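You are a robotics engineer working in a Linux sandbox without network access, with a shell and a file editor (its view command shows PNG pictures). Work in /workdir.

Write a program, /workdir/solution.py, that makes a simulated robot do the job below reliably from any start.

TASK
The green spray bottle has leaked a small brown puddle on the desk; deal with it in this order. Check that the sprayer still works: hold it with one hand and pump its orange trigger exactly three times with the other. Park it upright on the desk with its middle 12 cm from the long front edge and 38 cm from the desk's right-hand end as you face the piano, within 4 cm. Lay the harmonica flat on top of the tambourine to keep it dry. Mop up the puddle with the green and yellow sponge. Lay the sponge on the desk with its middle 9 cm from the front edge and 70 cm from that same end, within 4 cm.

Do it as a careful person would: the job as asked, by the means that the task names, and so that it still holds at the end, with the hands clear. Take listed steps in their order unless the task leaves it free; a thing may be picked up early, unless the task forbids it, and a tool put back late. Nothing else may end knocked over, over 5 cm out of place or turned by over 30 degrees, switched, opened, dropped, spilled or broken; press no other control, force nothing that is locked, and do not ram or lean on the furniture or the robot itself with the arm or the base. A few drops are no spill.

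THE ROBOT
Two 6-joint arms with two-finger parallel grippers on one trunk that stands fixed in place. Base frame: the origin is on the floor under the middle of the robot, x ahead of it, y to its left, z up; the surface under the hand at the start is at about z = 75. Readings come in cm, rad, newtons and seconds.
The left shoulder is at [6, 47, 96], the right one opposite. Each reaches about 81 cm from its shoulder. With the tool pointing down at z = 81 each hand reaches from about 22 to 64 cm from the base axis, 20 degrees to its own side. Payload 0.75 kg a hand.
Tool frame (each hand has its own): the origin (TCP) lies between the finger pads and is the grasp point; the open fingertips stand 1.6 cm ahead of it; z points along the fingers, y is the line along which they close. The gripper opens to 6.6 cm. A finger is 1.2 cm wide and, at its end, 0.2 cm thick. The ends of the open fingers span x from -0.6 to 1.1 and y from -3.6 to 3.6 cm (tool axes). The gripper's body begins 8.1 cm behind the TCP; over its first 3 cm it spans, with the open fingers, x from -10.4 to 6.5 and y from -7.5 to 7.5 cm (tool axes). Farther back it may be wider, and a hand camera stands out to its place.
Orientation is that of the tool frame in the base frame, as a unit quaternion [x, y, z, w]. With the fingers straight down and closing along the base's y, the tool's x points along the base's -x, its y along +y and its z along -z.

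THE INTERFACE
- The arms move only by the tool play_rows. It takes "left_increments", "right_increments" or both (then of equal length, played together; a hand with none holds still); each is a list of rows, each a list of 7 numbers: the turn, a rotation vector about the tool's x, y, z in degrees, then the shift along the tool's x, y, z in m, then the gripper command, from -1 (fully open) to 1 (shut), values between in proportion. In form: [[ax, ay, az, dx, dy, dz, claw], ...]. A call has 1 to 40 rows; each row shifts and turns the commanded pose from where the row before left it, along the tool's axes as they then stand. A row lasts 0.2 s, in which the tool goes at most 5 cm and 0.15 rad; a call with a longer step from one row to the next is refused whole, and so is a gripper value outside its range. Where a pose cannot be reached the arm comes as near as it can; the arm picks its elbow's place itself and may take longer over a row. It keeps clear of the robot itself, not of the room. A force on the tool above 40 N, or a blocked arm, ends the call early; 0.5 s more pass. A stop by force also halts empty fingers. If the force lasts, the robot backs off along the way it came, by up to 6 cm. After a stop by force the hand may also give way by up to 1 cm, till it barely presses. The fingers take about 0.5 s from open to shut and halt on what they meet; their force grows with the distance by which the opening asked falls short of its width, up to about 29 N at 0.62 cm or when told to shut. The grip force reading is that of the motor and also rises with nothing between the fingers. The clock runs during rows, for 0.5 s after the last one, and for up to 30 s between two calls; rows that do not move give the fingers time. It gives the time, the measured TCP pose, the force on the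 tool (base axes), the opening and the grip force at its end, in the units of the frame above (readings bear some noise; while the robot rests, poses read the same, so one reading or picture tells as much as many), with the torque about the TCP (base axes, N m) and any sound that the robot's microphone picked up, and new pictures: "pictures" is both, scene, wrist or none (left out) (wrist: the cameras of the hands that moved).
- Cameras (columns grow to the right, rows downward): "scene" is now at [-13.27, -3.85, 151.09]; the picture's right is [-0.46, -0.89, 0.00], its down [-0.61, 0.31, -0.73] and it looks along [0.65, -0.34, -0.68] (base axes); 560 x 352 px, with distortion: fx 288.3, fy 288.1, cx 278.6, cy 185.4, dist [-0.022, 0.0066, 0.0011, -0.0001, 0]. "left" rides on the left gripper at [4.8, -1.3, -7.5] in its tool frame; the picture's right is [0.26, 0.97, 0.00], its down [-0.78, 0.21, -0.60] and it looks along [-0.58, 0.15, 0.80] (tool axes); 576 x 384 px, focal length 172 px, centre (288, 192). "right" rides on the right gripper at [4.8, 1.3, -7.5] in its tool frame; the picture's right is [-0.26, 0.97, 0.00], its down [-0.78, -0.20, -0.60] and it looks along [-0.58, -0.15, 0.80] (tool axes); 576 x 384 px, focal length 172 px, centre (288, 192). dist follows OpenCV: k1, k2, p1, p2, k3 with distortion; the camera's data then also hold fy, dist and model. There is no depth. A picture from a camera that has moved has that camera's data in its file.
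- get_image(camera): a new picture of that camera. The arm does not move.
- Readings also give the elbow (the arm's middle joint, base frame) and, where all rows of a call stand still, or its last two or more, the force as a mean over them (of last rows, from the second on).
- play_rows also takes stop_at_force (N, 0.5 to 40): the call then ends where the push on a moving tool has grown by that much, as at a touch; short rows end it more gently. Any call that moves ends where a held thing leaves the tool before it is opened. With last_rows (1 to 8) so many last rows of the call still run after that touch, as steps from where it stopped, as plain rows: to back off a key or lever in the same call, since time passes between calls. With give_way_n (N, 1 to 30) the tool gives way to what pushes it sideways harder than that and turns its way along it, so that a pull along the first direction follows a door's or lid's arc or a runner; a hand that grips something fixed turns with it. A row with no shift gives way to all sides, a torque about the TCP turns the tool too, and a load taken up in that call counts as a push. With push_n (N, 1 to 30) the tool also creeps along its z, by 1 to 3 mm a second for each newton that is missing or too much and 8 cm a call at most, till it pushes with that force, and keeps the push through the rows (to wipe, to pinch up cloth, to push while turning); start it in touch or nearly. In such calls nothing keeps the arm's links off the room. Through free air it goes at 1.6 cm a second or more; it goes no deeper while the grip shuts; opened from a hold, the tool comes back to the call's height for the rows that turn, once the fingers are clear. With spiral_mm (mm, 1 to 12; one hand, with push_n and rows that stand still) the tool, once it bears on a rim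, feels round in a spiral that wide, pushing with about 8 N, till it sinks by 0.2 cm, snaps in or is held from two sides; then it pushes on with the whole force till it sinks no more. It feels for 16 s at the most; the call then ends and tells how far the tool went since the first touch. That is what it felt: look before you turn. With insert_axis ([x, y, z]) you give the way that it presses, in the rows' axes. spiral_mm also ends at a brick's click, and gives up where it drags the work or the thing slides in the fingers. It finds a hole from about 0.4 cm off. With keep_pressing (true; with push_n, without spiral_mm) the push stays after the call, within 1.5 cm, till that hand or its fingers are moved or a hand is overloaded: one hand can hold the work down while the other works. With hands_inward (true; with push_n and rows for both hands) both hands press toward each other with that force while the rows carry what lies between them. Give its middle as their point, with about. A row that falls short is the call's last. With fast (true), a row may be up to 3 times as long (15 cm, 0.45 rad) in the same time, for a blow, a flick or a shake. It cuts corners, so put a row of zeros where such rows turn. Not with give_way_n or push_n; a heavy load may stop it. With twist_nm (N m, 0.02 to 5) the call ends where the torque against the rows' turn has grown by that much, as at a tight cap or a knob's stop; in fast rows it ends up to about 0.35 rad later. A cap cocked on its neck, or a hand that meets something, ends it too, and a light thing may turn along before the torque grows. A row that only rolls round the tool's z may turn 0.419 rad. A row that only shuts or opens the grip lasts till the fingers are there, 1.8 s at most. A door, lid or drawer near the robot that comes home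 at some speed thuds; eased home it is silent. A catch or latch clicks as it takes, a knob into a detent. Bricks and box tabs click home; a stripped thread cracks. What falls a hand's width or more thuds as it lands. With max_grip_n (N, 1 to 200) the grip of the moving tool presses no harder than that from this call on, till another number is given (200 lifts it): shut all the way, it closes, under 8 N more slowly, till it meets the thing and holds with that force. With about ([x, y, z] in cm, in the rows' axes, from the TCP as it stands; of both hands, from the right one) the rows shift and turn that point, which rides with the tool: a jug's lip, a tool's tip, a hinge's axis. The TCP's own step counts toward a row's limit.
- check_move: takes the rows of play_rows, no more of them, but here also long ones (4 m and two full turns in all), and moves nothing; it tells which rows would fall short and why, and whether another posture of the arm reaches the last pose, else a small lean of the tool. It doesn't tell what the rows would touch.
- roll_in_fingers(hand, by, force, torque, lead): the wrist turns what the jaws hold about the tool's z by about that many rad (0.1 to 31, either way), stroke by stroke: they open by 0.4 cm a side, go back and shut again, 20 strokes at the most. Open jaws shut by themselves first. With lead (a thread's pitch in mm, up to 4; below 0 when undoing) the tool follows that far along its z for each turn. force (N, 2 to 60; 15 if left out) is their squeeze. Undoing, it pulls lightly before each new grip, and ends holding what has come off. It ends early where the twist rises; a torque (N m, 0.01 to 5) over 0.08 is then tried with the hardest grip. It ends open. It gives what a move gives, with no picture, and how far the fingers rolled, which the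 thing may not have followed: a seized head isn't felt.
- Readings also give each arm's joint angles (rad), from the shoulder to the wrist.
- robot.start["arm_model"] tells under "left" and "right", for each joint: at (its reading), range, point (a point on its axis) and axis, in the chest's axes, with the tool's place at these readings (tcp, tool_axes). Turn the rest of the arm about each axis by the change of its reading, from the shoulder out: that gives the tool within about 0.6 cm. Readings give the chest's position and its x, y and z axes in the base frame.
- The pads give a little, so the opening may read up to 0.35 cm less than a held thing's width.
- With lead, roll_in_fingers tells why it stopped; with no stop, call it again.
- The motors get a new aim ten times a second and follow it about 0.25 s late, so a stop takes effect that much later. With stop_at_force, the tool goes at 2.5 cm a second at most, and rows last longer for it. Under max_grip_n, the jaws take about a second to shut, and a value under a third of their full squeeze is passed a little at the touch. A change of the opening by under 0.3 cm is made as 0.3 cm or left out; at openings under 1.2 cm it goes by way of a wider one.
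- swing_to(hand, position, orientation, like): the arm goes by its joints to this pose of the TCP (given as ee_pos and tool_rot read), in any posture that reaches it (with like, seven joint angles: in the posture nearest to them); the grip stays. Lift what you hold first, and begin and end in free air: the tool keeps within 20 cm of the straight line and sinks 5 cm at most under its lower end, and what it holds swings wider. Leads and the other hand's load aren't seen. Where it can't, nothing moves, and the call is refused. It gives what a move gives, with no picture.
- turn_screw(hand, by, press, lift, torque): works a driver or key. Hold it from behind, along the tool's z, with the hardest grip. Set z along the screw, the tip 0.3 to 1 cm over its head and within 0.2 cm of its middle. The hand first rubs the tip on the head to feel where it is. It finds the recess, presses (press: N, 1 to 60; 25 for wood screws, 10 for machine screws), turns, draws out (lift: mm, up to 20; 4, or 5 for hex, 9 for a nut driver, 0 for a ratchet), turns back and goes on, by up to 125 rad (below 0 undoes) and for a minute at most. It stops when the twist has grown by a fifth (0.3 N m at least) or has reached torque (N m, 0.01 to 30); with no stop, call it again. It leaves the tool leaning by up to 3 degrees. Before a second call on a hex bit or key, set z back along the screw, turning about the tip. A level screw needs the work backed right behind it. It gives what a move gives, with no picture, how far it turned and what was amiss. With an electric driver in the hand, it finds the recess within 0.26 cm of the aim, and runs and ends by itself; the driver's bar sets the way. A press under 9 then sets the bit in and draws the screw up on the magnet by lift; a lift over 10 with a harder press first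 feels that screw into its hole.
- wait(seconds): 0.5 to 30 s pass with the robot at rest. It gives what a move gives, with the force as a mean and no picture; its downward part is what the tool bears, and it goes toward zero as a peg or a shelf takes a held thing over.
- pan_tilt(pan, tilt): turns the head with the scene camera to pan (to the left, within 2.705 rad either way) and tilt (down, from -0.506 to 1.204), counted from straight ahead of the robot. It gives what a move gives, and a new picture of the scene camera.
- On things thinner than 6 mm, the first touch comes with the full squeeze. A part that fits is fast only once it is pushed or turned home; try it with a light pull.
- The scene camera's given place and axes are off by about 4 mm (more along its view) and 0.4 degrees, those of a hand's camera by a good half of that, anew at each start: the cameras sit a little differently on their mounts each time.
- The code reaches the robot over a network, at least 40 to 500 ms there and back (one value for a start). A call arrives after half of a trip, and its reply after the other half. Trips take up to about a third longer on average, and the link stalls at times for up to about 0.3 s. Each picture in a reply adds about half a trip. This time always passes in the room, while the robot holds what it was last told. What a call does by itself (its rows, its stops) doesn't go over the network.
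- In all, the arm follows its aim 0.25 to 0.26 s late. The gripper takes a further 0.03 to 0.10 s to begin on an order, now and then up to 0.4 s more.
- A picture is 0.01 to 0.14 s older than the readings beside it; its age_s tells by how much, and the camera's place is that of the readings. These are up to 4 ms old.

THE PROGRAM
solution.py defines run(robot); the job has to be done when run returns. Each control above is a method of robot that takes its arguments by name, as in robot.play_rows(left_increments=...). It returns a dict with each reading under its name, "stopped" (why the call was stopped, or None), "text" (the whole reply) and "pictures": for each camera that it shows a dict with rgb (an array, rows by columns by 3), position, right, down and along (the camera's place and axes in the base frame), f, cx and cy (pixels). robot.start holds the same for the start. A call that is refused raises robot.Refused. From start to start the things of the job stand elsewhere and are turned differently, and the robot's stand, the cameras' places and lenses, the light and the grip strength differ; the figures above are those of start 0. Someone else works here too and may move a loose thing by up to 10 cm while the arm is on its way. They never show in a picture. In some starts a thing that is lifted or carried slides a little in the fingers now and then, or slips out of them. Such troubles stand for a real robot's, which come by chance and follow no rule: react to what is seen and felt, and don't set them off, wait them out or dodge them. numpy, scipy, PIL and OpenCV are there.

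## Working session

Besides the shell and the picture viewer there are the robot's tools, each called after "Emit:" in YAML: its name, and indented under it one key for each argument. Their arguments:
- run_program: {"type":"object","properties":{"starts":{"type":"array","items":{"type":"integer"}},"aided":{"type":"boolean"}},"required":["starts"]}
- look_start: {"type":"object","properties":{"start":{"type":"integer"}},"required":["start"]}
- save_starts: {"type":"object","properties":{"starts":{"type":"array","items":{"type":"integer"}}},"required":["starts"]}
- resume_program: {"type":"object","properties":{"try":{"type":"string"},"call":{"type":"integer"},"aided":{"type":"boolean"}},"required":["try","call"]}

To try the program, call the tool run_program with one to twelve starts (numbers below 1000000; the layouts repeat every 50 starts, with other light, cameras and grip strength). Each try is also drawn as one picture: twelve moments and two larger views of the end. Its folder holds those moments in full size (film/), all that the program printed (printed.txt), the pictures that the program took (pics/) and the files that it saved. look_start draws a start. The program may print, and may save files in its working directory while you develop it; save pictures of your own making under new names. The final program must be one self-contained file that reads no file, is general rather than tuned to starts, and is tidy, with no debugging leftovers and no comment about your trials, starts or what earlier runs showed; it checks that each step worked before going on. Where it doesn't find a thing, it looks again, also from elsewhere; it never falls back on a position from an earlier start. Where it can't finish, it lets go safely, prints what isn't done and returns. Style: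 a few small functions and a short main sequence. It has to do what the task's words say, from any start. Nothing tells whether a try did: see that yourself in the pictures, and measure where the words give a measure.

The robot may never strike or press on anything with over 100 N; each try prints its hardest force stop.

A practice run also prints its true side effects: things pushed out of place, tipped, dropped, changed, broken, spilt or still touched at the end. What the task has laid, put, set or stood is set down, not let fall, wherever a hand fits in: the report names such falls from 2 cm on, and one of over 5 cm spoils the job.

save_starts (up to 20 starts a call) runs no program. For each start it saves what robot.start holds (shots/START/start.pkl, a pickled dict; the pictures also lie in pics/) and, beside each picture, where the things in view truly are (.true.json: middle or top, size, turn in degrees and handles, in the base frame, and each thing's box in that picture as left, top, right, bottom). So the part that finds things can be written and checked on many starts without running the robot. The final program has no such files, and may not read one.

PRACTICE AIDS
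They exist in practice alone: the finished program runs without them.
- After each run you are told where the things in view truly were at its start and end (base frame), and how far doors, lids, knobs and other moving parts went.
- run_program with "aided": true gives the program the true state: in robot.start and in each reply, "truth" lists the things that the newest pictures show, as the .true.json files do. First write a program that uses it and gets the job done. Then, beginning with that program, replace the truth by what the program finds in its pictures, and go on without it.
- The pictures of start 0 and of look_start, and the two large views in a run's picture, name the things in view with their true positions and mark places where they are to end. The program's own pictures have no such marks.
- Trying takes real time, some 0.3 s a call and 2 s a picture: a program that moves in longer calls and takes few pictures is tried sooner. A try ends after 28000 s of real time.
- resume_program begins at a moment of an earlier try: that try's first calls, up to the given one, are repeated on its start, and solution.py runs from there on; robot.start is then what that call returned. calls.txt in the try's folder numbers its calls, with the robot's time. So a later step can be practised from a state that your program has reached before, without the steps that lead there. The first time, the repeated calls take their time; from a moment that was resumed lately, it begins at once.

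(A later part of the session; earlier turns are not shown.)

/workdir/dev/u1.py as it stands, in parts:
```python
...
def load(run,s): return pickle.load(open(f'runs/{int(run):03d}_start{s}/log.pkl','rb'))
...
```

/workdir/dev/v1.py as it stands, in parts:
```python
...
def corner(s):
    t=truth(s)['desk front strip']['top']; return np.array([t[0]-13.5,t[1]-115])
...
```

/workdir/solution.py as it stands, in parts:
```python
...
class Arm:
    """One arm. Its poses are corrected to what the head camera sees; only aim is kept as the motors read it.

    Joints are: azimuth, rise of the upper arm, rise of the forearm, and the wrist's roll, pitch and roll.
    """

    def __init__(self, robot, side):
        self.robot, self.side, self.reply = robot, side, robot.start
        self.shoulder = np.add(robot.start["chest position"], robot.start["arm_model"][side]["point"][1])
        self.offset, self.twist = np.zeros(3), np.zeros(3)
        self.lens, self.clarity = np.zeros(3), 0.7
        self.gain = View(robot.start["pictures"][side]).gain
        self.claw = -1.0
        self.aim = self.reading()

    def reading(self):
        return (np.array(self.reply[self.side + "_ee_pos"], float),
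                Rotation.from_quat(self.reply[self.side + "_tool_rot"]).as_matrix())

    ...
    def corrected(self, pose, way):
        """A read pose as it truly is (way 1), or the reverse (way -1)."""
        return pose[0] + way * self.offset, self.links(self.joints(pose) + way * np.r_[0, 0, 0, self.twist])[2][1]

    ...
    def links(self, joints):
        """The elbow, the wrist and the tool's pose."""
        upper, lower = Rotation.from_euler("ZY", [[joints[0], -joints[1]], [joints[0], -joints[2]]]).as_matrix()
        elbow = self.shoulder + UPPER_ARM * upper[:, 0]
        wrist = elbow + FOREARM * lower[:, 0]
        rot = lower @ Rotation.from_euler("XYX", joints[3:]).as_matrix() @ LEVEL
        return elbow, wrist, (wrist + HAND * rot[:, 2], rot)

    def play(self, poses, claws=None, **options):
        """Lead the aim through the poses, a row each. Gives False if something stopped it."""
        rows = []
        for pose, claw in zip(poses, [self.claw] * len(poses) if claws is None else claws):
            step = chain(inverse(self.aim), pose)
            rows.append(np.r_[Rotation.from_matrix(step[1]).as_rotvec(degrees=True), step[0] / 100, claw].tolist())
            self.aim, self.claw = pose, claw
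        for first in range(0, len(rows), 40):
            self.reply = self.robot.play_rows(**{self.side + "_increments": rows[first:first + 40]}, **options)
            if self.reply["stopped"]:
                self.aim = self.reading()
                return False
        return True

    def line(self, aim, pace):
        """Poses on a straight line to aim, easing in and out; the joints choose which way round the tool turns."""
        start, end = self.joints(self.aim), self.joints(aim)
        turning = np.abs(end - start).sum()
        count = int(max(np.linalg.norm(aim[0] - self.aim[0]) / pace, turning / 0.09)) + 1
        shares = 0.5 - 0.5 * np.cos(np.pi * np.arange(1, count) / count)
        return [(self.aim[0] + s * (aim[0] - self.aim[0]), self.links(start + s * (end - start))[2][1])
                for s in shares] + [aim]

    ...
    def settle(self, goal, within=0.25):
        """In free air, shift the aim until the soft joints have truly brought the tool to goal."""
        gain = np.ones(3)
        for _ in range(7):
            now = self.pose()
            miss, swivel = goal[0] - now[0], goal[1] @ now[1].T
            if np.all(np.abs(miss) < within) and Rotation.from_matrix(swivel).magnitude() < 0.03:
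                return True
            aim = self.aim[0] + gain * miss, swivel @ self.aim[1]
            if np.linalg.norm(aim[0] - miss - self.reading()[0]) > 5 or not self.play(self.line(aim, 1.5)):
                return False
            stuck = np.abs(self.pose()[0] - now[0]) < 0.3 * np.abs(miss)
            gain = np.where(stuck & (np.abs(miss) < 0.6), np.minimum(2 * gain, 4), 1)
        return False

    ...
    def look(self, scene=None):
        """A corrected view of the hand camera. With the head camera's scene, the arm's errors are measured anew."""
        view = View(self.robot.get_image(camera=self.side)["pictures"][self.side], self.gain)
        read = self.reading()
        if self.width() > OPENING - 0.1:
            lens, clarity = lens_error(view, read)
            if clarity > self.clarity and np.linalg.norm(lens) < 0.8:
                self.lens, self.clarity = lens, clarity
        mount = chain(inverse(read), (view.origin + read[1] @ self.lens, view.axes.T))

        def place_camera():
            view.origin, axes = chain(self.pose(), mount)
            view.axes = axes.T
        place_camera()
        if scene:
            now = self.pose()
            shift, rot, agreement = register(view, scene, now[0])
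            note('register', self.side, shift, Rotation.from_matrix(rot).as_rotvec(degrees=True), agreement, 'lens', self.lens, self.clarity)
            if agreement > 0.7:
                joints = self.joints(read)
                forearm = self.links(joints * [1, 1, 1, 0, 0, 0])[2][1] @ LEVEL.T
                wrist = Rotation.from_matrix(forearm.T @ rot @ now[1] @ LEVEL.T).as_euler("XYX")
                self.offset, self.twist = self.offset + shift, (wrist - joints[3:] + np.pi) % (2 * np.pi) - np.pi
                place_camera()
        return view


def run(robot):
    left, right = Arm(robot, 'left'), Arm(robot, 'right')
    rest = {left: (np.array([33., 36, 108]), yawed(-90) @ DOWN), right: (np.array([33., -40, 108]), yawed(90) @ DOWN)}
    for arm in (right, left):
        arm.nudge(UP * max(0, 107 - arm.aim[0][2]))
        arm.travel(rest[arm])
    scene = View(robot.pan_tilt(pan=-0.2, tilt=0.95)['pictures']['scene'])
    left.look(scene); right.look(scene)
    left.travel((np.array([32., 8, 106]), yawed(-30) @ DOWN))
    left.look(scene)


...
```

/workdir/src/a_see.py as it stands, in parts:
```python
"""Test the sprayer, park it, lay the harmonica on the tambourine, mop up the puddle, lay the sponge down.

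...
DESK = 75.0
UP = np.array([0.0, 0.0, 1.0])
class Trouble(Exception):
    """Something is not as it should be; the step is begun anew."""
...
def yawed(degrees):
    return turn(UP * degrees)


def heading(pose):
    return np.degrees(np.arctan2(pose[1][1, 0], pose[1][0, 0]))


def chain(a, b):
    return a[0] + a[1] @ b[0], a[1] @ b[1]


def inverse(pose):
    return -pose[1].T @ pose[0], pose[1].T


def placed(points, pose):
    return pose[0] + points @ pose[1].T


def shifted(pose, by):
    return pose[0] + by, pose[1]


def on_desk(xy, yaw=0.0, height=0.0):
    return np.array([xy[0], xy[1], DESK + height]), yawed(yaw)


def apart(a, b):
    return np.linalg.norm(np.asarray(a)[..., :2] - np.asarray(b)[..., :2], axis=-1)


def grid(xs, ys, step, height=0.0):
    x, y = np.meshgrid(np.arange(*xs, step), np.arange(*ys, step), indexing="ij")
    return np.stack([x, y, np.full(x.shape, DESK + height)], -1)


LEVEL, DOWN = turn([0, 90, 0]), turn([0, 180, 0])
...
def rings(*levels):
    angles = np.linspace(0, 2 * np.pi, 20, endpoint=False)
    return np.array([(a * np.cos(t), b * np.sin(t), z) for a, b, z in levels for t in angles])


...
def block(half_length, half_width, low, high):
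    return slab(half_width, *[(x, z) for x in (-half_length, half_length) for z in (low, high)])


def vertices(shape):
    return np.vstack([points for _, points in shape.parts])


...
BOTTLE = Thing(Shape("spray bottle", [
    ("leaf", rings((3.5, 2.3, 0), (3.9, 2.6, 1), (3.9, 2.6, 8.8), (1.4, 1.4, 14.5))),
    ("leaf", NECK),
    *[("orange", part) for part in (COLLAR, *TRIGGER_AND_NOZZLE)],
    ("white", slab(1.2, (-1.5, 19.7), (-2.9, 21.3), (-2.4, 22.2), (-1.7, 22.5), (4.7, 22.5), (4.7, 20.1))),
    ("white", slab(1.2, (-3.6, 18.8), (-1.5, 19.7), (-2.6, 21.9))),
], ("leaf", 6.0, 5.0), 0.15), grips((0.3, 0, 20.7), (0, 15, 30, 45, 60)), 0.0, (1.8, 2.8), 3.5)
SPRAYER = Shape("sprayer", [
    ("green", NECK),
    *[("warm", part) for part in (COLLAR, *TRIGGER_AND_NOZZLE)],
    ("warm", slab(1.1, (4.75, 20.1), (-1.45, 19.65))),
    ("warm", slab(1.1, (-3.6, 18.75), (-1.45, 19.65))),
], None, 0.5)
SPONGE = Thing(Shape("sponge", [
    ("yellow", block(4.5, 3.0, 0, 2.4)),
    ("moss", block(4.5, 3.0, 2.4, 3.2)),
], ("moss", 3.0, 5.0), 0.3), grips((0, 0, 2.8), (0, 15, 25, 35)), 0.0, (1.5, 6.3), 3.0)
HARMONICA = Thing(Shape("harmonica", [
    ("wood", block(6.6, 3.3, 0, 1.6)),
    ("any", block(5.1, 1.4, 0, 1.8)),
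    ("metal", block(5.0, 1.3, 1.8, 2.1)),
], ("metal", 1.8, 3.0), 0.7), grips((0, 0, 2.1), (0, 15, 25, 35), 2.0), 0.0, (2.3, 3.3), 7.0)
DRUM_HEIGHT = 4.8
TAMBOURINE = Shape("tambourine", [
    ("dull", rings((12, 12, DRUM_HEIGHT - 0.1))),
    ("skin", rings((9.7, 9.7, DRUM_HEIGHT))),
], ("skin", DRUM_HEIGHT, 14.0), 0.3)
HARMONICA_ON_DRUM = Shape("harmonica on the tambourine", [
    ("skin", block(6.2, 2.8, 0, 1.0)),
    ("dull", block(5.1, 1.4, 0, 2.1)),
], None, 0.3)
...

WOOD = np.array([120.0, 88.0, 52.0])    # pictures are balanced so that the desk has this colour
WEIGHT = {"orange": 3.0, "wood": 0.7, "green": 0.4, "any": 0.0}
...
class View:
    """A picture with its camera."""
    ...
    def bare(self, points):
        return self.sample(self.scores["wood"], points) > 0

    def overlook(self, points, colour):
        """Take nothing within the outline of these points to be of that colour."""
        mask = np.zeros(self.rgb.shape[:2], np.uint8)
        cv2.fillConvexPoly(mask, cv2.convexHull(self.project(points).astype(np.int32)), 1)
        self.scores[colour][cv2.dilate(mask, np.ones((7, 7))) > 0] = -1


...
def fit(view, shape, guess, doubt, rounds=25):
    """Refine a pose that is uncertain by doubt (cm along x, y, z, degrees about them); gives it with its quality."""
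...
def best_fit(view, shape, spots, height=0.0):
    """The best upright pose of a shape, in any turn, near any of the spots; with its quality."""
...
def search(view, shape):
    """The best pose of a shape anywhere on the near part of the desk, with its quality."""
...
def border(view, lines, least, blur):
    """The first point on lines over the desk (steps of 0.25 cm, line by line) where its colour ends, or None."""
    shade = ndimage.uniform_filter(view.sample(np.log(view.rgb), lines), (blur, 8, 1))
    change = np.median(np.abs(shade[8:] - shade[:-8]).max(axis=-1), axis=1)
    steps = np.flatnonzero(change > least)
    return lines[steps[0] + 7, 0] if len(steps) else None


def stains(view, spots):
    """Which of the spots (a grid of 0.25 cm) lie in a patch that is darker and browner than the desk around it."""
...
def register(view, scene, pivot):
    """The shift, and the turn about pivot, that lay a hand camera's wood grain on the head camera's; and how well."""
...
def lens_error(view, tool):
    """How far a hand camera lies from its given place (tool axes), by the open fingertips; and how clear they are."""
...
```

```bash
cd /workdir; sed -i 's/steps\[0\] + 7, 0/steps[0] + 9, 0/; s/("metal", 1.8, 3.0), 0.7)/("metal", 1.8, 3.0), 0.72)/; s/("leaf", 6.0, 5.0), 0.15)/("leaf", 6.0, 5.0), 0.25)/; s/("moss", 3.0, 5.0), 0.3)/("moss", 3.0, 5.0), 0.4)/; s/14.0), 0.3)/14.0), 0.5)/' src/a_see.py
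cat > src/b_arm.py <<'EOF'


# ---------------------------------------------------------------- the arms

UPPER_ARM, FOREARM, HAND = 30.59, 30.0, 20.0
OPENING = 6.6
CLEAR_HEIGHT = DESK + 30
TRUNK = block(12, 60, 8.3, 8.3)[0] * 0 + grid((5.5, 18), (-60, 60), 1.5, 8.3).reshape(-1, 3)
# Balls (x, y, z and radius, in the tool's frame) that cover the marker, the camera and the body of a hand.
HAND_BALLS = np.array([(-9.2, 0, -9.4, 1.5), (4.8, 0, -9, 2.3), (0, 5.3, -10, 2.3), (0, -5.3, -10, 2.3),
                       (0, 0, -14, 3.5)])


class Link:
    """The robot, with its newest readings and the number of clicks that it has heard."""

    def __init__(self, robot):
        self.robot, self.start, self.readings, self.clicks = robot, robot.start, dict(robot.start), 0

    def call(self, control, **arguments):
        try:
            reply = getattr(self.robot, control)(**arguments)
        except self.robot.Refused as refusal:
            raise Trouble(f"the robot refused a move: {refusal}")
        self.readings.update(reply)
        self.clicks += str(reply.get("heard")).count("click")
        return reply


class Arm:
    """One arm. Its poses are corrected to what the head camera sees; only aim is kept as the motors read it.

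    Its joints are: azimuth, rise of the upper arm, rise of the forearm, and the wrist's roll, pitch and roll.
    """

    def __init__(self, link, side, rest):
        self.link, self.side, self.rest = link, side, rest
        self.shoulder = np.add(link.start["chest position"], link.start["arm_model"][side]["point"][1])
        self.gain = View(link.start["pictures"][side]).gain
        self.offset, self.twist = np.zeros(3), np.zeros(3)
        self.lens, self.clarity = np.zeros(3), 0.8
        self.aim, self.claw, self.load = self.reading(), -1.0, None

    def reading(self):
        return (np.array(self.link.readings[self.side + "_ee_pos"], float),
                Rotation.from_quat(self.link.readings[self.side + "_tool_rot"]).as_matrix())

    def width(self):
        return self.link.readings[self.side + "_width"]

    def pose(self):
        return self.corrected(self.reading(), 1)

    def corrected(self, pose, way):
        """A read pose as it truly is (way 1), or the reverse (way -1)."""
        return pose[0] + way * self.offset, self.links(self.joints(pose) + way * np.r_[0, 0, 0, self.twist])[2][1]

    def joints(self, pose):
        wrist = pose[0] - HAND * pose[1][:, 2] - self.shoulder
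        span = min(np.linalg.norm(wrist), UPPER_ARM + FOREARM - 0.01)
        azimuth, rise = np.arctan2(wrist[1], wrist[0]), np.arctan2(wrist[2], np.hypot(*wrist[:2]))
        upper = rise + np.arccos((UPPER_ARM ** 2 + span ** 2 - FOREARM ** 2) / (2 * UPPER_ARM * span))
        lower = rise - np.arccos((FOREARM ** 2 + span ** 2 - UPPER_ARM ** 2) / (2 * FOREARM * span))
        forearm = Rotation.from_euler("ZY", [azimuth, -lower]).as_matrix()
        return np.r_[azimuth, upper, lower, Rotation.from_matrix(forearm.T @ pose[1] @ LEVEL.T).as_euler("XYX")]

    def links(self, joints):
        """The elbow, the wrist and the tool's pose."""
        upper, lower = Rotation.from_euler("ZY", [[joints[0], -joints[1]], [joints[0], -joints[2]]]).as_matrix()
        elbow = self.shoulder + UPPER_ARM * upper[:, 0]
        wrist = elbow + FOREARM * lower[:, 0]
        rot = lower @ Rotation.from_euler("XYX", joints[3:]).as_matrix() @ LEVEL
        return elbow, wrist, (wrist + HAND * rot[:, 2], rot)

    def slack(self, pose, obstacles):
        """The room in cm that a pose leaves to the arm's reach, its joints' ends, the desk and the obstacles."""
        joints = self.joints(pose)
        elbow, wrist, _ = self.links(joints)
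        limits = min(joints[1] - 0.2, 2.9 - abs(joints[3]), 2.9 - abs(joints[5]), 2.1 - joints[4], joints[4] - 0.3)
        centres = np.vstack([placed(HAND_BALLS[:, :3], pose), np.linspace(elbow, wrist, 9)])
        gaps = np.minimum(obstacles.query(centres)[0], centres[:, 2] - DESK) - np.r_[HAND_BALLS[:, 3], [4] * 9]
        return min(58 - np.linalg.norm(wrist - self.shoulder), 20 * limits, gaps.min() - 0.7)

    def play(self, poses, claws=None, **options):
        """Lead the aim through the poses, a row each. Gives False if something stopped it."""
        rows = []
        for pose, claw in zip(poses, [self.claw] * len(poses) if claws is None else claws):
            step = chain(inverse(self.aim), pose)
            rows.append(np.r_[Rotation.from_matrix(step[1]).as_rotvec(degrees=True), step[0] / 100, claw].tolist())
            self.aim, self.claw = pose, claw
        for first in range(0, len(rows), 40):
            reply = self.link.call("play_rows", **{self.side + "_increments": rows[first:first + 40]}, **options)
            if reply["stopped"]:
                self.aim = self.reading()
                return False
        return True

    def line(self, aim, pace):
        """Poses on a straight line to aim, easing in and out; the joints choose which way round the tool turns."""
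        start, end = self.joints(self.aim), self.joints(aim)
        shares = easing(max(np.linalg.norm(aim[0] - self.aim[0]) / pace, np.abs(end - start).sum() / 0.09))
        return [(self.aim[0] + s * (aim[0] - self.aim[0]), self.links(start + s * (end - start))[2][1])
                for s in shares[:-1]] + [aim]

    def move(self, goal):
        require(self.play(self.line(self.corrected(goal, -1), 2.0)), f"the {self.side} arm was stopped")

    def nudge(self, by, **options):
        return self.play(self.line(shifted(self.aim, by), 1.0), **options)

    def travel(self, goal):
        """Go up clear of the things on the desk, across, and down to goal."""
        start, end = self.joints(self.aim), self.joints(self.corrected(goal, -1))
        stops, poses = [start, self.raised(start), self.raised(end), end], []
        for a, b in zip(stops, stops[1:]):
            count = int(np.ceil(np.abs(b - a) @ [18, 7, 12, 7.5, 7.5, 7.5]))
            poses += [self.links(a + (b - a) * (k + 1) / count)[2] for k in range(count)]
        require(self.play(poses), f"the {self.side} arm was stopped")

    def raised(self, joints):
        while self.links(joints)[2][0][2] < CLEAR_HEIGHT and joints[2] < 1.0:
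            joints = joints + [0, 0.02, 0.02, 0, 0, 0]
        return joints

    def settle(self, goal, within=0.3):
        """In free air, shift the aim until the soft joints have truly brought the tool to goal."""
        gain = np.ones(3)
        for _ in range(8):
            now = self.pose()
            miss, swivel = goal[0] - now[0], goal[1] @ now[1].T
            if np.all(np.abs(miss) < within) and Rotation.from_matrix(swivel).magnitude() < 0.03:
                return
            aim = self.aim[0] + gain * miss, swivel @ self.aim[1]
            require(np.linalg.norm(aim[0] - miss - self.reading()[0]) < 5 and self.play(self.line(aim, 1.5)),
                    f"the {self.side} arm was held back")
            stuck = np.abs(self.pose()[0] - now[0]) < 0.3 * np.abs(miss)
            gain = np.where(stuck & (np.abs(miss) < 0.6), np.minimum(2 * gain, 4), 1)

    def lower(self, height, beyond):
        """Go down gently to a touch, which is due when the tool is at height. Gives how far above that it ended."""
        for _ in range(4):
            before = self.pose()[0][2] - height
            self.nudge(-UP * (before + beyond), stop_at_force=6)
            above = self.pose()[0][2] - height
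            if above < 0.3 or before - above < 0.1:
                break
        return above

    def jaws(self, width):
        claw = 1 - 2 * width / OPENING
        self.play([self.aim] * 7, [*np.linspace(self.claw, claw, 5)[1:], claw, claw, claw])

    def look(self, scene=None):
        """The hand camera's view. Given the head camera's scene, the arm's errors are first measured against it."""
        view = View(self.link.call("get_image", camera=self.side)["pictures"][self.side], self.gain)
        read = self.reading()
        if self.width() > OPENING - 0.1:
            lens, clarity = lens_error(view, read)
            if clarity > self.clarity and np.linalg.norm(lens) < 0.7:
                self.lens, self.clarity = lens, clarity
        mount = chain(inverse(read), (view.origin + read[1] @ self.lens, view.axes.T))

        def place_camera():
            view.origin, axes = chain(self.pose(), mount)
            view.axes = axes.T
        place_camera()
        if scene:
            now, joints = self.pose(), self.joints(read)
            shift, rot, agreement = register(view, scene, now[0])
            if agreement > 0.7:
                forearm = self.links(joints * [1, 1, 1, 0, 0, 0])[2][1] @ LEVEL.T
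                wrist = Rotation.from_matrix(forearm.T @ rot @ now[1] @ LEVEL.T).as_euler("XYX")
                self.offset, self.twist = self.offset + shift, (wrist - joints[3:] + np.pi) % (2 * np.pi) - np.pi
                place_camera()
        return view


def easing(rows):
    """The shares of a way, one for each of at least so many rows, that begin and end slowly."""
    count = int(rows) + 1
    return 0.5 - 0.5 * np.cos(np.pi * np.arange(1, count + 1) / count)


# ---------------------------------------------------------------- planning

Plan = namedtuple("Plan", "slack grip goal")
Load = namedtuple("Load", "thing grip origin")


def route(arm, grip, start, goal):
    """A function from the share of the way to the pose of a thing that is carried upright, turning as the wrist can."""
    rolled = np.degrees((arm.joints(chain(goal, grip)) - arm.joints(chain(start, grip))) @ [1, 0, 0, 0, 0, -1])
    swing = (heading(goal) - heading(start) - rolled + 180) % 360 - 180 + rolled
    return (lambda share: (start[0] + share * (goal[0] - start[0]), yawed(heading(start) + share * swing))), swing


def plan(arm, thing, start, goals, obstacles, options=None):
    """The grip and the goal with which an arm has most room to carry a thing; upright hands and short turns go first."""
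    best, plan_ = -np.inf, Plan(-np.inf, None, None)
    for grip in options or thing.grips:
        first = min(arm.slack(chain(shifted(start, UP * up), grip), obstacles) for up in (0, 5))
        for goal in goals if first > -2 else []:
            way, swing = route(arm, grip, start, goal)
            poses = [goal] + [shifted(way(share), UP * 3) for share in (0.25, 0.5, 0.75, 1)]
            slack = min(first, *(arm.slack(chain(pose, grip), obstacles) for pose in poses))
            worth = min(slack, 2.5) + 0.1 * min(slack, 8) - 2 * grip[1][2, 2] + 0.7 * grip[1][2, 0] - abs(swing) / 300
            if worth > best:
                best, plan_ = worth, Plan(slack, grip, goal)
    return plan_


def turns(spot, height=0.0):
    return [on_desk(spot, yaw, height) for yaw in range(0, 360, 15)]


# ---------------------------------------------------------------- finding, taking and laying things

class Workplace:
    """The robot at the desk, and what it knows of it."""

    def __init__(self, robot):
        self.link = Link(robot)
        self.left = Arm(self.link, "left", (np.array([33.0, 36, 108]), yawed(-90) @ DOWN))
        self.right = Arm(self.link, "right", (np.array([33.0, -40, 108]), yawed(90) @ DOWN))
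        self.scene = self.corner = self.bottle = self.puddle = None

    def look(self):
        """A new picture of the head camera, and the bottle's place in it."""
        self.scene = View(self.link.call("pan_tilt", pan=-0.2, tilt=0.95)["pictures"]["scene"])
        pose, quality = search(self.scene, BOTTLE.shape)
        self.bottle = pose if quality > BOTTLE.shape.least else self.bottle

    def survey(self):
        """Take the empty hands out of the way and look over the desk."""
        for arm in (self.right, self.left):
            if not arm.load and np.linalg.norm(arm.pose()[0] - arm.rest[0]) > 5:
                if arm.pose()[0][2] < CLEAR_HEIGHT:
                    arm.nudge(UP * 6)
                arm.travel(arm.rest)
        self.look()

    def views(self):
        """The head camera's view and then, for what that does not show, views of the free hands from other places."""
        yield self.scene
        for arm, sign in ((self.left, 1), (self.right, -1)):
            if not arm.load:
                yield arm.look(self.scene)
                arm.travel((np.array([34.0, 10 * sign, 107]), yawed(-30 * sign) @ DOWN))
                view = arm.look(self.scene)
                arm.travel(arm.rest)
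                yield view

    def find(self, shape):
        for view in self.views():
            if self.bottle and shape is HARMONICA.shape:
                view.overlook(placed(vertices(BOTTLE.shape), self.bottle), "metal")
            pose, quality = search(view, shape)
            if quality > shape.least:
                return pose
        raise Trouble(f"the {shape.name} is not to be seen")

    def obstacles(self, thing, pose):
        """Points on the trunk, on the bottle, and as high as a low thing may be wherever the desk is not bare."""
        spots = grid((24, 70), (-60, 60), 1.0)
        taken = ndimage.binary_opening(~self.scene.bare(spots)) & (apart(spots, pose[0]) > 8)
        clouds = [TRUNK] + [spots[taken] + UP * height for height in (2.5, 5, 7.5)]
        if self.bottle and thing is not BOTTLE:
            clouds.append(placed(vertices(BOTTLE.shape), self.bottle))
        return cKDTree(np.vstack(clouds))

    def grasp(self, arm, thing, pose, grip):
        """Close in on a thing by the hand's own camera and take hold of it."""
        arm.travel(shifted(chain(pose, grip), UP * 8))
        seen = pose
        for scene, height, doubt in ((self.scene, 4.5, 1.0), (None, 3.3, 0.4), (None, 3.3, 0.2)):
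            seen, quality = fit(arm.look(scene), thing.shape, seen, (doubt, doubt, 0, 0, 0, 6 * doubt))
            require(quality > 0.8 * thing.shape.least and apart(seen[0], pose[0]) < 3,
                    f"the {thing.shape.name} has moved")
            arm.settle(shifted(chain(seen, grip), UP * height), 0.15 if thing is SPONGE and not scene else 0.35)
        require(arm.lower(chain(seen, grip)[0][2], 0) < 0.7, f"the fingers landed on the {thing.shape.name}")
        arm.jaws(thing.squeeze)
        arm.load = Load(thing, grip, seen)
        check_hold(arm)

    def hand_on(self, arm, thing, pose):
        """Move a thing that the arm cannot take as it lies to a free place where it can."""
        obstacles, spots = self.obstacles(thing, pose), grid((10, 23), (47, 80), 3.0).reshape(-1, 3) + self.corner
        footprint = rings((6.5, 6.5, 0), (3.5, 3.5, 0), (1, 1, 0))[None]
        free = [spot for spot in spots if self.scene.bare(spot + footprint).all() and apart(spot, self.puddle) > 11]
        goals = [goal for spot in free for goal in turns(spot)[::2]
                 if max(arm.slack(chain(goal, grip), obstacles) for grip in thing.grips) > 2]
        helper = self.left if arm is self.right else self.right
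        way = plan(helper, thing, pose, goals, obstacles)
        require(way.slack > -1, f"the {thing.shape.name} is out of reach")
        self.grasp(helper, thing, pose, way.grip)
        carry(helper, way.goal, 3.0)
        set_down(helper, way.goal)
        self.survey()

    def bring(self, arm, thing, goals):
        """Pick a thing up unless the arm holds it, and carry it over whichever of the goals suits; gives that goal."""
        if arm.load:
            pose = held(arm)
            way = plan(arm, thing, pose, goals, self.obstacles(thing, pose), [arm.load.grip])
        else:
            pose = self.find(thing.shape)
            way = plan(arm, thing, pose, goals, self.obstacles(thing, pose))
            if way.slack < 0:
                self.hand_on(arm, thing, pose)
                return self.bring(arm, thing, goals)
            self.grasp(arm, thing, pose, way.grip)
        require(way.slack > -2, f"the {thing.shape.name} cannot be carried there")
        carry(arm, way.goal, thing.lift)
        return way.goal

    def let_go(self):
        """Put what is still held back where it came from, and open both hands."""
        for arm in (self.left, self.right):
            try:
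                if arm.load and arm.width() > 1:
                    carry(arm, arm.load.origin, 3.0)
                    set_down(arm, arm.load.origin)
            except Trouble:
                if arm.width() > 1:
                    arm.lower(DESK + arm.load.grip[0][2], 1)
            arm.jaws(OPENING)
            arm.load = None


def held(arm):
    return chain(arm.pose(), inverse(arm.load.grip))


def check_hold(arm):
    thing = arm.load.thing
    require(thing.widths[0] < arm.width() < thing.widths[1], f"the {thing.shape.name} is not held as it should be")


def carry(arm, goal, lift):
    """Lift the load to lift above the desk and take it, slowly and upright, over goal."""
    grip, now = arm.load.grip, held(arm)
    start, end = on_desk(now[0], heading(now), lift), on_desk(goal[0], heading(goal), lift)
    arm.settle(chain(start, grip), 0.5)
    check_hold(arm)
    way, swing = route(arm, grip, start, end)
    shares = easing(max(apart(start[0], end[0]) / 1.2, abs(swing) / 4))
    arrived = arm.play([arm.corrected(chain(way(share), grip), -1) for share in shares])
    check_hold(arm)
    require(arrived, f"the {arm.side} arm was stopped")
    arm.settle(chain(end, grip), 0.5)


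def set_down(arm, goal):
    """Lower the load till it bears, let go of it and draw the hand up."""
    tool = chain(goal, arm.load.grip)
    arm.settle(shifted(tool, UP * 1.6), 0.4)
    check_hold(arm)
    require(arm.lower(tool[0][2], 1.2) < 2.5, f"something is under the {arm.load.thing.shape.name}")
    arm.jaws(OPENING)
    arm.load = None
    arm.nudge(UP * 6)
EOF
sed -i 's/TRUNK = block(12, 60, 8.3, 8.3)\[0\] \* 0 + grid/TRUNK = grid/' src/b_arm.py
cat > src/c_job.py <<'EOF'


# ---------------------------------------------------------------- the job

PUMPS = 3
BOTTLE_PLACE, SPONGE_PLACE = np.array([12.0, 38, 0]), np.array([9.0, 70, 0])    # from the desk's front right corner
PUMP_POSES = [on_desk((32.5, -11.5), yaw) for yaw in (-105, -115)]
PINCH = np.array([1.6, 0, 15.8]), yawed(90) @ LEVEL    # in the bottle's frame: a finger on the trigger, one on the neck


def measure_desk(place):
    """Find the desk's front right corner and the puddle."""
    views = [arm.look(place.scene) for arm in (place.left, place.right)]
    fronts = [border(view, grid((8, 32), ys, 0.25)[::-1], 0.2, 2) for view, ys in zip(views, ((22, 52), (-50, -28)))]
    fronts = [front[0] for front in fronts if front is not None]
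    end = border(place.scene, grid((26, 42), (-90, -40), 0.25).transpose(1, 0, 2)[::-1], 0.3, 8)
    require(fronts and np.ptp(fronts) < 3 and end is not None, "the desk's edges are not to be seen")
    place.corner = np.array([np.mean(fronts), end[1], 0])
    place.puddle = find_puddle(place).mean(axis=0)


def find_puddle(place):
    """The points of the largest stain on the near part of the desk."""
    spots = grid((place.corner[0] + 3, 54), (-40, 40), 0.25)
    spots_free = apart(spots, place.find(TAMBOURINE)[0]) > 14
    for view in place.views():
        labels, _ = ndimage.label(stains(view, spots) & spots_free)
        areas = np.bincount(labels.ravel(), minlength=2)[1:] * 0.25 ** 2
        if areas.max() > 20:
            return spots[labels == 1 + areas.argmax()]
    raise Trouble("the puddle is not to be seen")


def straddle_trigger(left, bottle):
    """Bring the open fingers round the neck and the trigger, looking at each step; gives the bottle's pose."""
    def short_of_it(gap):
        return chain(chain(bottle, PINCH), (-UP * gap, np.eye(3)))
    left.move(shifted(short_of_it(10), UP * 4))
    left.move(short_of_it(8))
    bottle, _ = fit(left.look(), BOTTLE.shape, bottle, (1, 1, 1, 3, 3, 3))
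    for gap, doubt in ((6, 0.6), (3.5, 0.3), (2.8, 0.2), (0.6, 0.15)):
        bottle, quality = fit(left.look(), SPRAYER, bottle, [doubt] * 3 + [1 + 4 * doubt] * 3)
        require(quality > SPRAYER.least, "the trigger is not to be seen")
        left.settle(short_of_it(gap), 0.13 if gap < 4 else 0.3)
    return bottle


def pump(left, bottle):
    """One stroke. The hand follows the trigger, so that the other finger stays at the neck."""
    home, clicks = left.aim, left.link.clicks
    for widths in ([6.0, 5.5, 5.0, 4.5, 4.0] + [3.5] * 4, [4.2, 4.8, 5.4, 6.0] + [OPENING] * 4):
        left.play([shifted(home, -bottle[1][:, 0] * np.clip((5.8 - width) / 2, 0, 0.7)) for width in widths],
                  [1 - 2 * width / OPENING for width in widths])
    require(left.link.clicks > clicks, "the sprayer did not click")


def test_sprayer(place):
    left, right = place.left, place.right
    if place.link.clicks >= PUMPS:
        return
    place.bring(right, BOTTLE, PUMP_POSES)
    try:
        bottle = straddle_trigger(left, held(right))
        while place.link.clicks < PUMPS:
            check_hold(right)
            pump(left, bottle)
    finally:
        left.jaws(OPENING)
        left.nudge(-left.pose()[1][:, 2] * 9)
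        left.move(left.rest)


def park_bottle(place):
    middle, ahead = place.corner + BOTTLE_PLACE, np.array([0.6, 0, 0])
    goals = [shifted(goal, -goal[1] @ ahead) for goal in turns(middle)]
    set_down(place.right, place.bring(place.right, BOTTLE, goals))
    place.survey()
    require(apart(placed(ahead, place.find(BOTTLE.shape)), middle) < 2, "the spray bottle is not at its place")


def lay_harmonica(place):
    drum = place.find(TAMBOURINE)
    if not on_drum(place.scene, drum):
        goal = place.bring(place.right, HARMONICA, turns(drum[0], DRUM_HEIGHT))
        seen, quality = fit(place.right.look(), TAMBOURINE, drum, (2, 2, 0, 0, 0, 0))
        require(quality > TAMBOURINE.least and apart(seen[0], drum[0]) < 3, "the tambourine has moved")
        set_down(place.right, goal)
        place.survey()
        require(on_drum(place.scene, place.find(TAMBOURINE)), "the harmonica is not on the tambourine")


def on_drum(view, drum):
    spots = grid((-3, 4), (-3, 4), 1.5).reshape(-1, 3) + drum[0]
    pose, quality = best_fit(view, HARMONICA_ON_DRUM, spots, DRUM_HEIGHT)
    return quality > HARMONICA_ON_DRUM.least and apart(pose[0], drum[0]) < 4


def wipe(arm, over, stain):
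    """Rub the sponge to and fro over the stain's points."""
    local = placed(stain, inverse(over))
    low, high = local.min(axis=0) + [3, 0, 0], local.max(axis=0) - [3, 0, 0]
    lanes = np.linspace(min(low[0], high[0]), max(low[0], high[0]), 3)
    corners = [(x, y, 0) for x in lanes for y in (low[1], high[1], low[1])]
    carry(arm, (placed(np.array(corners[0]), over), over[1]), 2.0)
    arm.lower(chain(over, arm.load.grip)[0][2], 0.5)
    for a, b in zip(corners, corners[1:]):
        arm.nudge(over[1] @ np.subtract(b, a))
        check_hold(arm)


def mop_puddle(place):
    left, stain = place.left, find_puddle(place)
    around = grid((-16, 16), (-16, 16), 0.25) + place.puddle * [1, 1, 0]
    for _ in range(4):
        wipe(left, place.bring(left, SPONGE, turns(stain.mean(axis=0))), stain)
        carry(left, shifted(held(left), np.array([0, 18, 0])), SPONGE.lift)
        place.look()
        stain = around[stains(place.scene, around) & (apart(around, place.puddle) < 8)]
        if not len(stain):
            return
    raise Trouble("some of the puddle is left")


def lay_sponge(place):
    middle = place.corner + SPONGE_PLACE
    set_down(place.left, place.bring(place.left, SPONGE, turns(middle)))
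    place.survey()
    require(apart(place.find(SPONGE.shape)[0], middle) < 2, "the sponge is not at its place")


STEPS = [(measure_desk, "measure the desk"), (test_sprayer, "pump the sprayer three times"),
         (park_bottle, "park the spray bottle"), (lay_harmonica, "lay the harmonica on the tambourine"),
         (mop_puddle, "mop up the puddle"), (lay_sponge, "lay the sponge down")]


def attempt(place, step):
    """Do a step; after trouble, let go, look again and begin it anew. Gives whether it was done."""
    for _ in range(1):
        try:
            if not (place.left.load or place.right.load):
                place.survey()
            step(place)
            return True
        except Trouble as trouble:
            print(f"{step.__name__}: {trouble}")
            place.let_go()
    return False


def run(robot):
    place = Workplace(robot)
    for number, (step, _) in enumerate(STEPS):
        if not attempt(place, step):
            print("Not done:", "; ".join(words for _, words in STEPS[number:]))
            return
    print("All done.")
EOF
cat > dev/debug.py <<'EOF'


# ---- development only
import pickle, traceback, sys
np.set_printoptions(precision=2, suppress=True, linewidth=200)
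_LOG, _STATE, _FITS, _NOTES = [], {}, [], []
def note(*a, loud=False):
    s = ' '.join(['[%d %.0fs]' % (len(_LOG), _STATE.get('clock', 0))] + [('%.2f' % v) if isinstance(v, (float, np.floating)) else str(v) for v in a])
    _NOTES.append(s)
    if loud: print(s)
class _Rec:
    def __init__(s, robot): s._r = robot; s.start = robot.start; s.Refused = robot.Refused
    def __getattr__(s, n):
        def call(**kw):
            rep = getattr(s._r, n)(**kw); _LOG.append((n, kw, dict(rep)))
            if 'clock' in rep: _STATE['clock'] = rep['clock']
            if rep.get('stopped'): note('STOPPED', str(rep['stopped'])[:150], loud='as much as was asked' not in rep['stopped'])
            if rep.get('heard'): note('SOUND', rep['heard'], loud=rep['heard'] != 'click')
            return rep
        return call
def _p(pose): return '%s %s' % (pose[0], Rotation.from_matrix(pose[1]).as_euler('ZYX', degrees=True).round())
def _wrap(owner, name, after):
    get = (lambda: owner[name]) if isinstance(owner, dict) else (lambda: getattr(owner, name))
    f = get()
    def g(*a, **k):
        out = f(*a, **k); after(out, *a, **k); return out
    g.__name__ = name
    owner.__setitem__(name, g) if isinstance(owner, dict) else setattr(owner, name, g)
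def _fit(out, view, shape, guess, doubt, rounds=25):
    if rounds > 6:
        call = max([i for i, l in enumerate(_LOG) for p in (l[2].get('pictures') or {}).values() if p is view.camera] or [-1])
        _FITS.append((call, shape.name, view.origin.copy(), view.axes.copy(), view.gain, out))
        note('fit', call + 1, shape.name[:16], _p(out[0]), 'q', out[1])
def _arm(tag):
    def after(out, arm, *a, **k):
        r = arm.link.readings
        miss = 'miss %s' % (a[0][0] - arm.pose()[0]) if tag == 'settle' else ('-> %s' % (out if not isinstance(out, float) else round(out, 2)))
        note(' ', tag, arm.side[0], arm.pose()[0], miss, 'lag', (arm.reading()[0] - arm.aim[0]).round(1), 'Fz', r[arm.side + '_contact_force'][2], 'w', arm.width(), r[arm.side + '_gripper_force'])
    return after
_G = globals()
_wrap(_G, 'fit', _fit)
_wrap(_G, 'register', lambda o, *a: note('reg', o[0], Rotation.from_matrix(o[1]).as_rotvec(degrees=True), o[2]))
_wrap(_G, 'lens_error', lambda o, *a: note('lens', o[0], o[1]) if o[1] > 0.8 else 0)
_wrap(_G, 'plan', lambda o, arm, thing, *a: note('plan', arm.side, thing.shape.name, 'slack', o.slack, *(() if o.grip is None else ('grip', o.grip[0], 'z', o.grip[1][:, 2], 'camhigh', o.grip[1][2, 0], 'goal', _p(o.goal)))))
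_wrap(_G, 'measure_desk', lambda o, p: note('corner', p.corner, 'puddle', p.puddle))
for _n in ('settle', 'lower', 'jaws', 'nudge'): _wrap(Arm, _n, _arm(_n))
STEPS[0] = (measure_desk, STEPS[0][1])
_require = require
def require(c, m):
    if not c: note('TROUBLE', m, loud=True)
    _require(c, m)
_run = run
def run(robot):
    try: _run(_Rec(robot))
    except Exception: print(traceback.format_exc()[-1200:])
    finally:
        pickle.dump((robot.start, _LOG, _FITS), open('log.pkl', 'wb')); open('notes.txt', 'w').write('\n'.join(_NOTES) + '\n')
EOF
cat > mk.sh <<'EOF'
#!/bin/sh
cd /workdir; cat src/a_see.py src/b_arm.py src/c_job.py "$@" > solution.py; python -c "import solution"
EOF
chmod +x mk.sh; ./mk.sh dev/debug.py; wc -l solution.py
```

```text
942 solution.py
```

Emit:
run_program:
  starts: [0]
  aided: true

```text
start 0: the program ran to its end; ended at 186 s after 83 calls; force stops 0; side effects: none; picture: runs/007_start0/film.png
truly, at the start (base frame, cm): plant mister middle [37.6, -18.0, 86.2], turned -168.0 degrees; desk front strip top [36.5, 45.0, 75.0], turned -90.0 degrees; harmonica middle [47.0, -5.0, 76.0], turned -90.0 degrees; tambourine middle [60.5, -19.1, 77.4], turned -90.0 degrees; sponge middle [43.1, 16.6, 76.6]; water jug middle [58.0, -42.0, 82.2], turned 110.0 degrees; wireless headphones middle [61.0, 7.0, 78.7], turned -90.0 degrees
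truly, at the end (base frame, cm): plant mister middle [34.5, -33.0, 86.2], turned 75.0 degrees; plant mister trigger middle [33.7, -36.0, 93.0], turned to -0.0 degrees (shut 0.0, open 20.0); desk front strip top [36.5, 45.0, 75.0], turned -90.0 degrees; harmonica middle [47.0, -5.0, 76.0], turned -90.0 degrees; tambourine middle [60.5, -19.1, 77.4], turned -90.0 degrees; sponge middle [43.1, 16.6, 76.6]; wireless headphones middle [61.0, 7.0, 78.7], turned -90.0 degrees; pencil middle [75.5, -13.5, 75.4], turned -97.0 degrees; yellow memory stick middle [65.5, 20.0, 75.4], turned -90.0 degrees; blue memory stick middle [65.5, 24.0, 75.4], turned -90.0 degrees; marker pen middle [82.5, -15.0, 75.9], turned -74.0 degrees; water jug middle [58.0, -42.0, 82.2], turned 110.0 degrees; c seven piano key middle [82.6, 6.4, 83.8], turned to -0.0 degrees (shut 0.0, open 2.0); b six piano key middle [81.8, 8.6, 83.8], turned to -0.0 degrees (shut 0.0, open 2.0); a six piano key middle [81.9, 11.1, 83.7], turned to -0.0 degrees (shut 0.0, open 2.0); mug middle [61.0, 42.0, 79.7], turned -60.0 degrees
truly, parts that move: plant mister trigger turns from 0 (shut) to 20 (open) degrees: -0 at the start, -0 to 20 on the way, -0 at the end; c seven piano key turns from 0 (shut) to 2 (open) degrees: -0 at the start, -0 to -0 on the way, -0 at the end; b six piano key turns from 0 (shut) to 2 (open) degrees: -0 at the start, -0 to -0 on the way, -0 at the end; a six piano key turns from 0 (shut) to 2 (open) degrees: -0 at the start, -0 to -0 on the way, -0 at the end
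[81 182s] TROUBLE the fingers landed on the harmonica
lay_harmonica: the fingers landed on the harmonica
Not done: lay the harmonica on the tambourine; mop up the puddle; lay the sponge down
```

```bash
cd /workdir; cut -c1-175 runs/007_start0/notes.txt
```

```text
[1 2s]   nudge r [ 35.61 -21.92 104.19] -> True lag [ 0.1  0.1 -1. ] Fz -10.40 w 6.59 0.10
[4 17s] fit 4 spray bottle [ 36.07 -17.09  75.  ] [8. 0. 0.] q 0.62
[5 17s] reg [0.04 1.33 0.46] [ 0.63 -1.33 -3.82] 0.86
[6 17s] reg [-0.26  1.29 -0.38] [ 1.73 -0.16  0.84] 0.81
[6 17s] fit 4 tambourine [ 59.4  -17.69  75.  ] [19.  0.  0.] q 0.85
[6 17s] corner [ 22.25 -68.5    0.  ] puddle [38.79 -3.76 75.  ]
[7 23s] fit 7 spray bottle [ 36.1 -17.1  75. ] [8. 0. 0.] q 0.62
[7 23s] fit 7 spray bottle [ 36.1 -17.1  75. ] [8. 0. 0.] q 0.62
[7 23s] plan right spray bottle slack 7.94 grip [ 0.3  0.  20.7] z [-0.  0. -1.] camhigh -0.00 goal [ 32.5 -11.5  75. ] [-105.    0.    0.]
[9 33s] reg [-0.14 -0.22  0.24] [ 0.17 -0.54 -0.37] 0.92
[9 33s] fit 9 spray bottle [ 36.3  -17.27  75.  ] [12.  0.  0.] q 0.38
[11 36s]   settle r [ 36.69 -17.26 100.01] miss [-0.11  0.05  0.19] lag [-0.   0.1  0.5] Fz 7.10 w 6.59 0.10
[12 36s] fit 12 spray bottle [ 36.28 -17.3   75.  ] [11.  0.  0.] q 0.39
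[13 37s]   settle r [ 36.69 -17.3   99.15] miss [-0.12  0.06 -0.15] lag [0.1 0.  0.7] Fz 7.90 w 6.59 0.10
[14 37s] fit 14 spray bottle [ 36.29 -17.27  75.  ] [11.  0.  0.] q 0.38
[14 37s]   settle r [ 36.69 -17.3   99.15] miss [-0.11  0.09 -0.15] lag [0.1 0.  0.7] Fz 7.90 w 6.59 0.10
[15 40s]   nudge r [ 36.74 -17.26  95.61] -> True lag [0.2 0.1 0.6] Fz 6.60 w 6.59 0.00
[15 40s]   lower r [ 36.74 -17.26  95.61] -> -0.09 lag [0.2 0.1 0.6] Fz 6.60 w 6.59 0.00
[16 42s]   jaws r [ 36.66 -17.3   95.38] -> None lag [0.1 0.  0.4] Fz 3.10 w 2.38 29.00
[19 45s]   settle r [ 36.71 -17.19  99.59] miss [-0.08 -0.11 -0.39] lag [ 0.1  0.1 -1.9] Fz -7.20 w 2.38 29.30
[20 52s]   settle r [ 32.39 -11.99  98.87] miss [0.03 0.2  0.33] lag [-0.  -0.2 -0.3] Fz -6.20 w 2.37 28.60
[25 72s] fit 25 spray bottle [ 34.   -10.01  78.93] [-104.   -1.   -0.] q 0.40
[26 72s] fit 26 sprayer [ 33.27 -10.94  78.85] [-106.   -4.   -1.] q 0.83
[28 76s]   settle l [27.67 -9.92 94.74] miss [0.07 0.06 0.11] lag [-0.1 -0.  -2. ] Fz -8.50 w 6.59 0.10
[29 76s] lens [0.4  0.04 0.08] 0.92
[29 76s] fit 29 sprayer [ 33.43 -10.73  78.51] [-108.   -3.   -2.] q 0.84
[34 81s]   settle l [ 30.29 -10.54  94.4 ] miss [0.03 0.05 0.06] lag [0.2 0.1 0.6] Fz 5.40 w 6.59 0.10
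[35 81s] lens [0.35 0.05 0.05] 0.92
[35 81s] fit 35 sprayer [ 33.23 -10.78  78.48] [-108.   -4.   -2.] q 0.85
[38 83s]   settle l [ 30.92 -10.81  94.51] miss [-0.    0.1  -0.07] lag [-0.1  0.1  0.3] Fz 5.00 w 6.59 0.00
[39 83s] lens [0.37 0.04 0.06] 0.90
[39 83s] fit 39 sprayer [ 33.17 -10.94  78.42] [-107.   -4.   -2.] q 0.85
[47 90s]   settle l [ 32.87 -11.63  94.49] miss [ 0.07  0.24 -0.19] lag [-0.1  0.  -2.2] Fz -6.10 w 6.59 0.10
[48 92s] SOUND click
[50 97s] SOUND click
[52 102s] SOUND click
[54 106s]   jaws l [ 33.08 -11.43  95.42] -> None lag [ 0.1  0.2 -1.3] Fz -1.70 w 6.59 0.00
[55 108s]   nudge l [24.49 -9.17 95.32] -> True lag [ 0.1 -0.1 -1.7] Fz -8.20 w 6.59 0.10
[58 128s] plan right spray bottle slack 5.73 grip [ 0.3  0.  20.7] z [-0.  0. -1.] camhigh -0.00 goal [ 34.41 -29.92  75.  ] [-105.    0.    0.]
[60 130s]   settle r [ 32.34 -12.01  98.79] miss [-0.01 -0.01  0.41] lag [ 0.   0.2 -1.9] Fz -1.40 w 2.37 28.50
[62 134s]   settle r [ 34.36 -30.15  99.14] miss [-0.04 -0.06  0.06] lag [ 0.1  0.2 -0.9] Fz -6.10 w 2.37 28.70
[64 136s]   settle r [ 34.28 -30.29  97.65] miss [ 0.04  0.08 -0.35] lag [ 0.1  0.  -0.1] Fz -3.40 w 2.37 28.50
[65 138s] STOPPED stopped in row 4 (right hand): the force on the tool changed by as much as was asked; the commanded pose now lies on the row's line, as far along as t
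[65 138s]   nudge r [ 34.37 -30.23  95.93] -> False lag [0. 0. 0.] Fz -4.30 w 2.38 29.10
[65 138s]   lower r [ 34.37 -30.23  95.93] -> 0.23 lag [0. 0. 0.] Fz -4.30 w 2.38 29.10
[66 140s]   jaws r [ 34.36 -30.25  95.94] -> None lag [-0. -0.  0.] Fz -2.10 w 6.57 0.00
[67 142s]   nudge r [ 34.22 -30.31 100.93] -> True lag [-0.1 -0.1 -1. ] Fz -10.20 w 6.57 0.10
[68 144s]   nudge r [ 34.28 -30.25 107.03] -> True lag [-0.1 -0.  -0.9] Fz -9.80 w 6.57 0.00
[70 148s] fit 70 spray bottle [ 34.26 -30.81  75.  ] [-103.    0.    0.] q 0.55
[70 148s] fit 70 spray bottle [ 34.26 -30.81  75.  ] [-103.    0.    0.] q 0.55
[71 154s] fit 71 spray bottle [ 34.24 -30.79  75.  ] [-103.    0.    0.] q 0.54
[71 154s] fit 71 tambourine [ 59.4  -17.64  75.  ] [47.  0.  0.] q 0.95
[71 154s] fit 71 harmonica on the [ 69.86 -18.2   79.8 ] [-92.   0.   0.] q 0.57
[71 154s] fit 71 harmonica [46.52 -3.82 75.  ] [91.  0.  0.] q 0.89
[71 154s] plan right harmonica slack 3.31 grip [-2.   0.   2.1] z [ 0.42  0.   -0.91] camhigh 0.42 goal [ 59.4  -17.64  79.8 ] [75.  0.  0.]
[74 175s] lens [ 0.04  0.25 -0.04] 0.80
[74 175s] reg [0.12 0.19 0.29] [ 0.07 -0.4   0.5 ] 0.86
[74 175s] fit 74 harmonica [46.81 -3.76 75.  ] [91.  0.  0.] q 0.81
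[76 177s]   settle r [46.81 -5.7  81.59] miss [ 0.02 -0.06  0.01] lag [-0.3  0.1  0.1] Fz 5.00 w 6.57 0.10
[77 177s] fit 77 harmonica [46.84 -3.94 75.  ] [91.  0.  0.] q 0.78
[78 179s]   settle r [46.69 -6.   80.4 ] miss [ 0.18  0.06 -0.  ] lag [-0.4  0.1  0.1] Fz 3.20 w 6.57 0.10
[79 179s] fit 79 harmonica [46.83 -4.01 75.  ] [92.  0.  0.] q 0.75
[79 179s]   settle r [46.69 -6.   80.4 ] miss [ 0.19 -0.01 -0.  ] lag [-0.4  0.1  0.1] Fz 3.20 w 6.57 0.10
[80 180s] STOPPED stopped in row 2 (right hand): the force on the tool changed by as much as was asked; the commanded pose now lies on the row's line, as far along as t
[80 180s]   nudge r [46.73 -6.07 79.45] -> False lag [0. 0. 0.] Fz -3.20 w 6.57 0.00
[81 182s] STOPPED stopped in row 3 (right hand): the force on the tool changed by as much as was asked; the commanded pose now lies on the row's line, as far along as t
[81 182s]   nudge r [46.79 -5.96 79.35] -> False lag [0. 0. 0.] Fz -1.80 w 6.57 0.00
[81 182s]   lower r [46.79 -5.96 79.35] -> 2.25 lag [0. 0. 0.] Fz -1.80 w 6.57 0.00
[81 182s] TROUBLE the fingers landed on the harmonica
[82 184s]   jaws l [ 33.07  36.   107.77] -> None lag [ 0.1  0.  -0.2] Fz -1.00 w 6.59 0.10
[83 186s]   jaws r [46.82 -5.94 79.4 ] -> None lag [0. 0. 0.] Fz -0.50 w 6.57 0.10
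```

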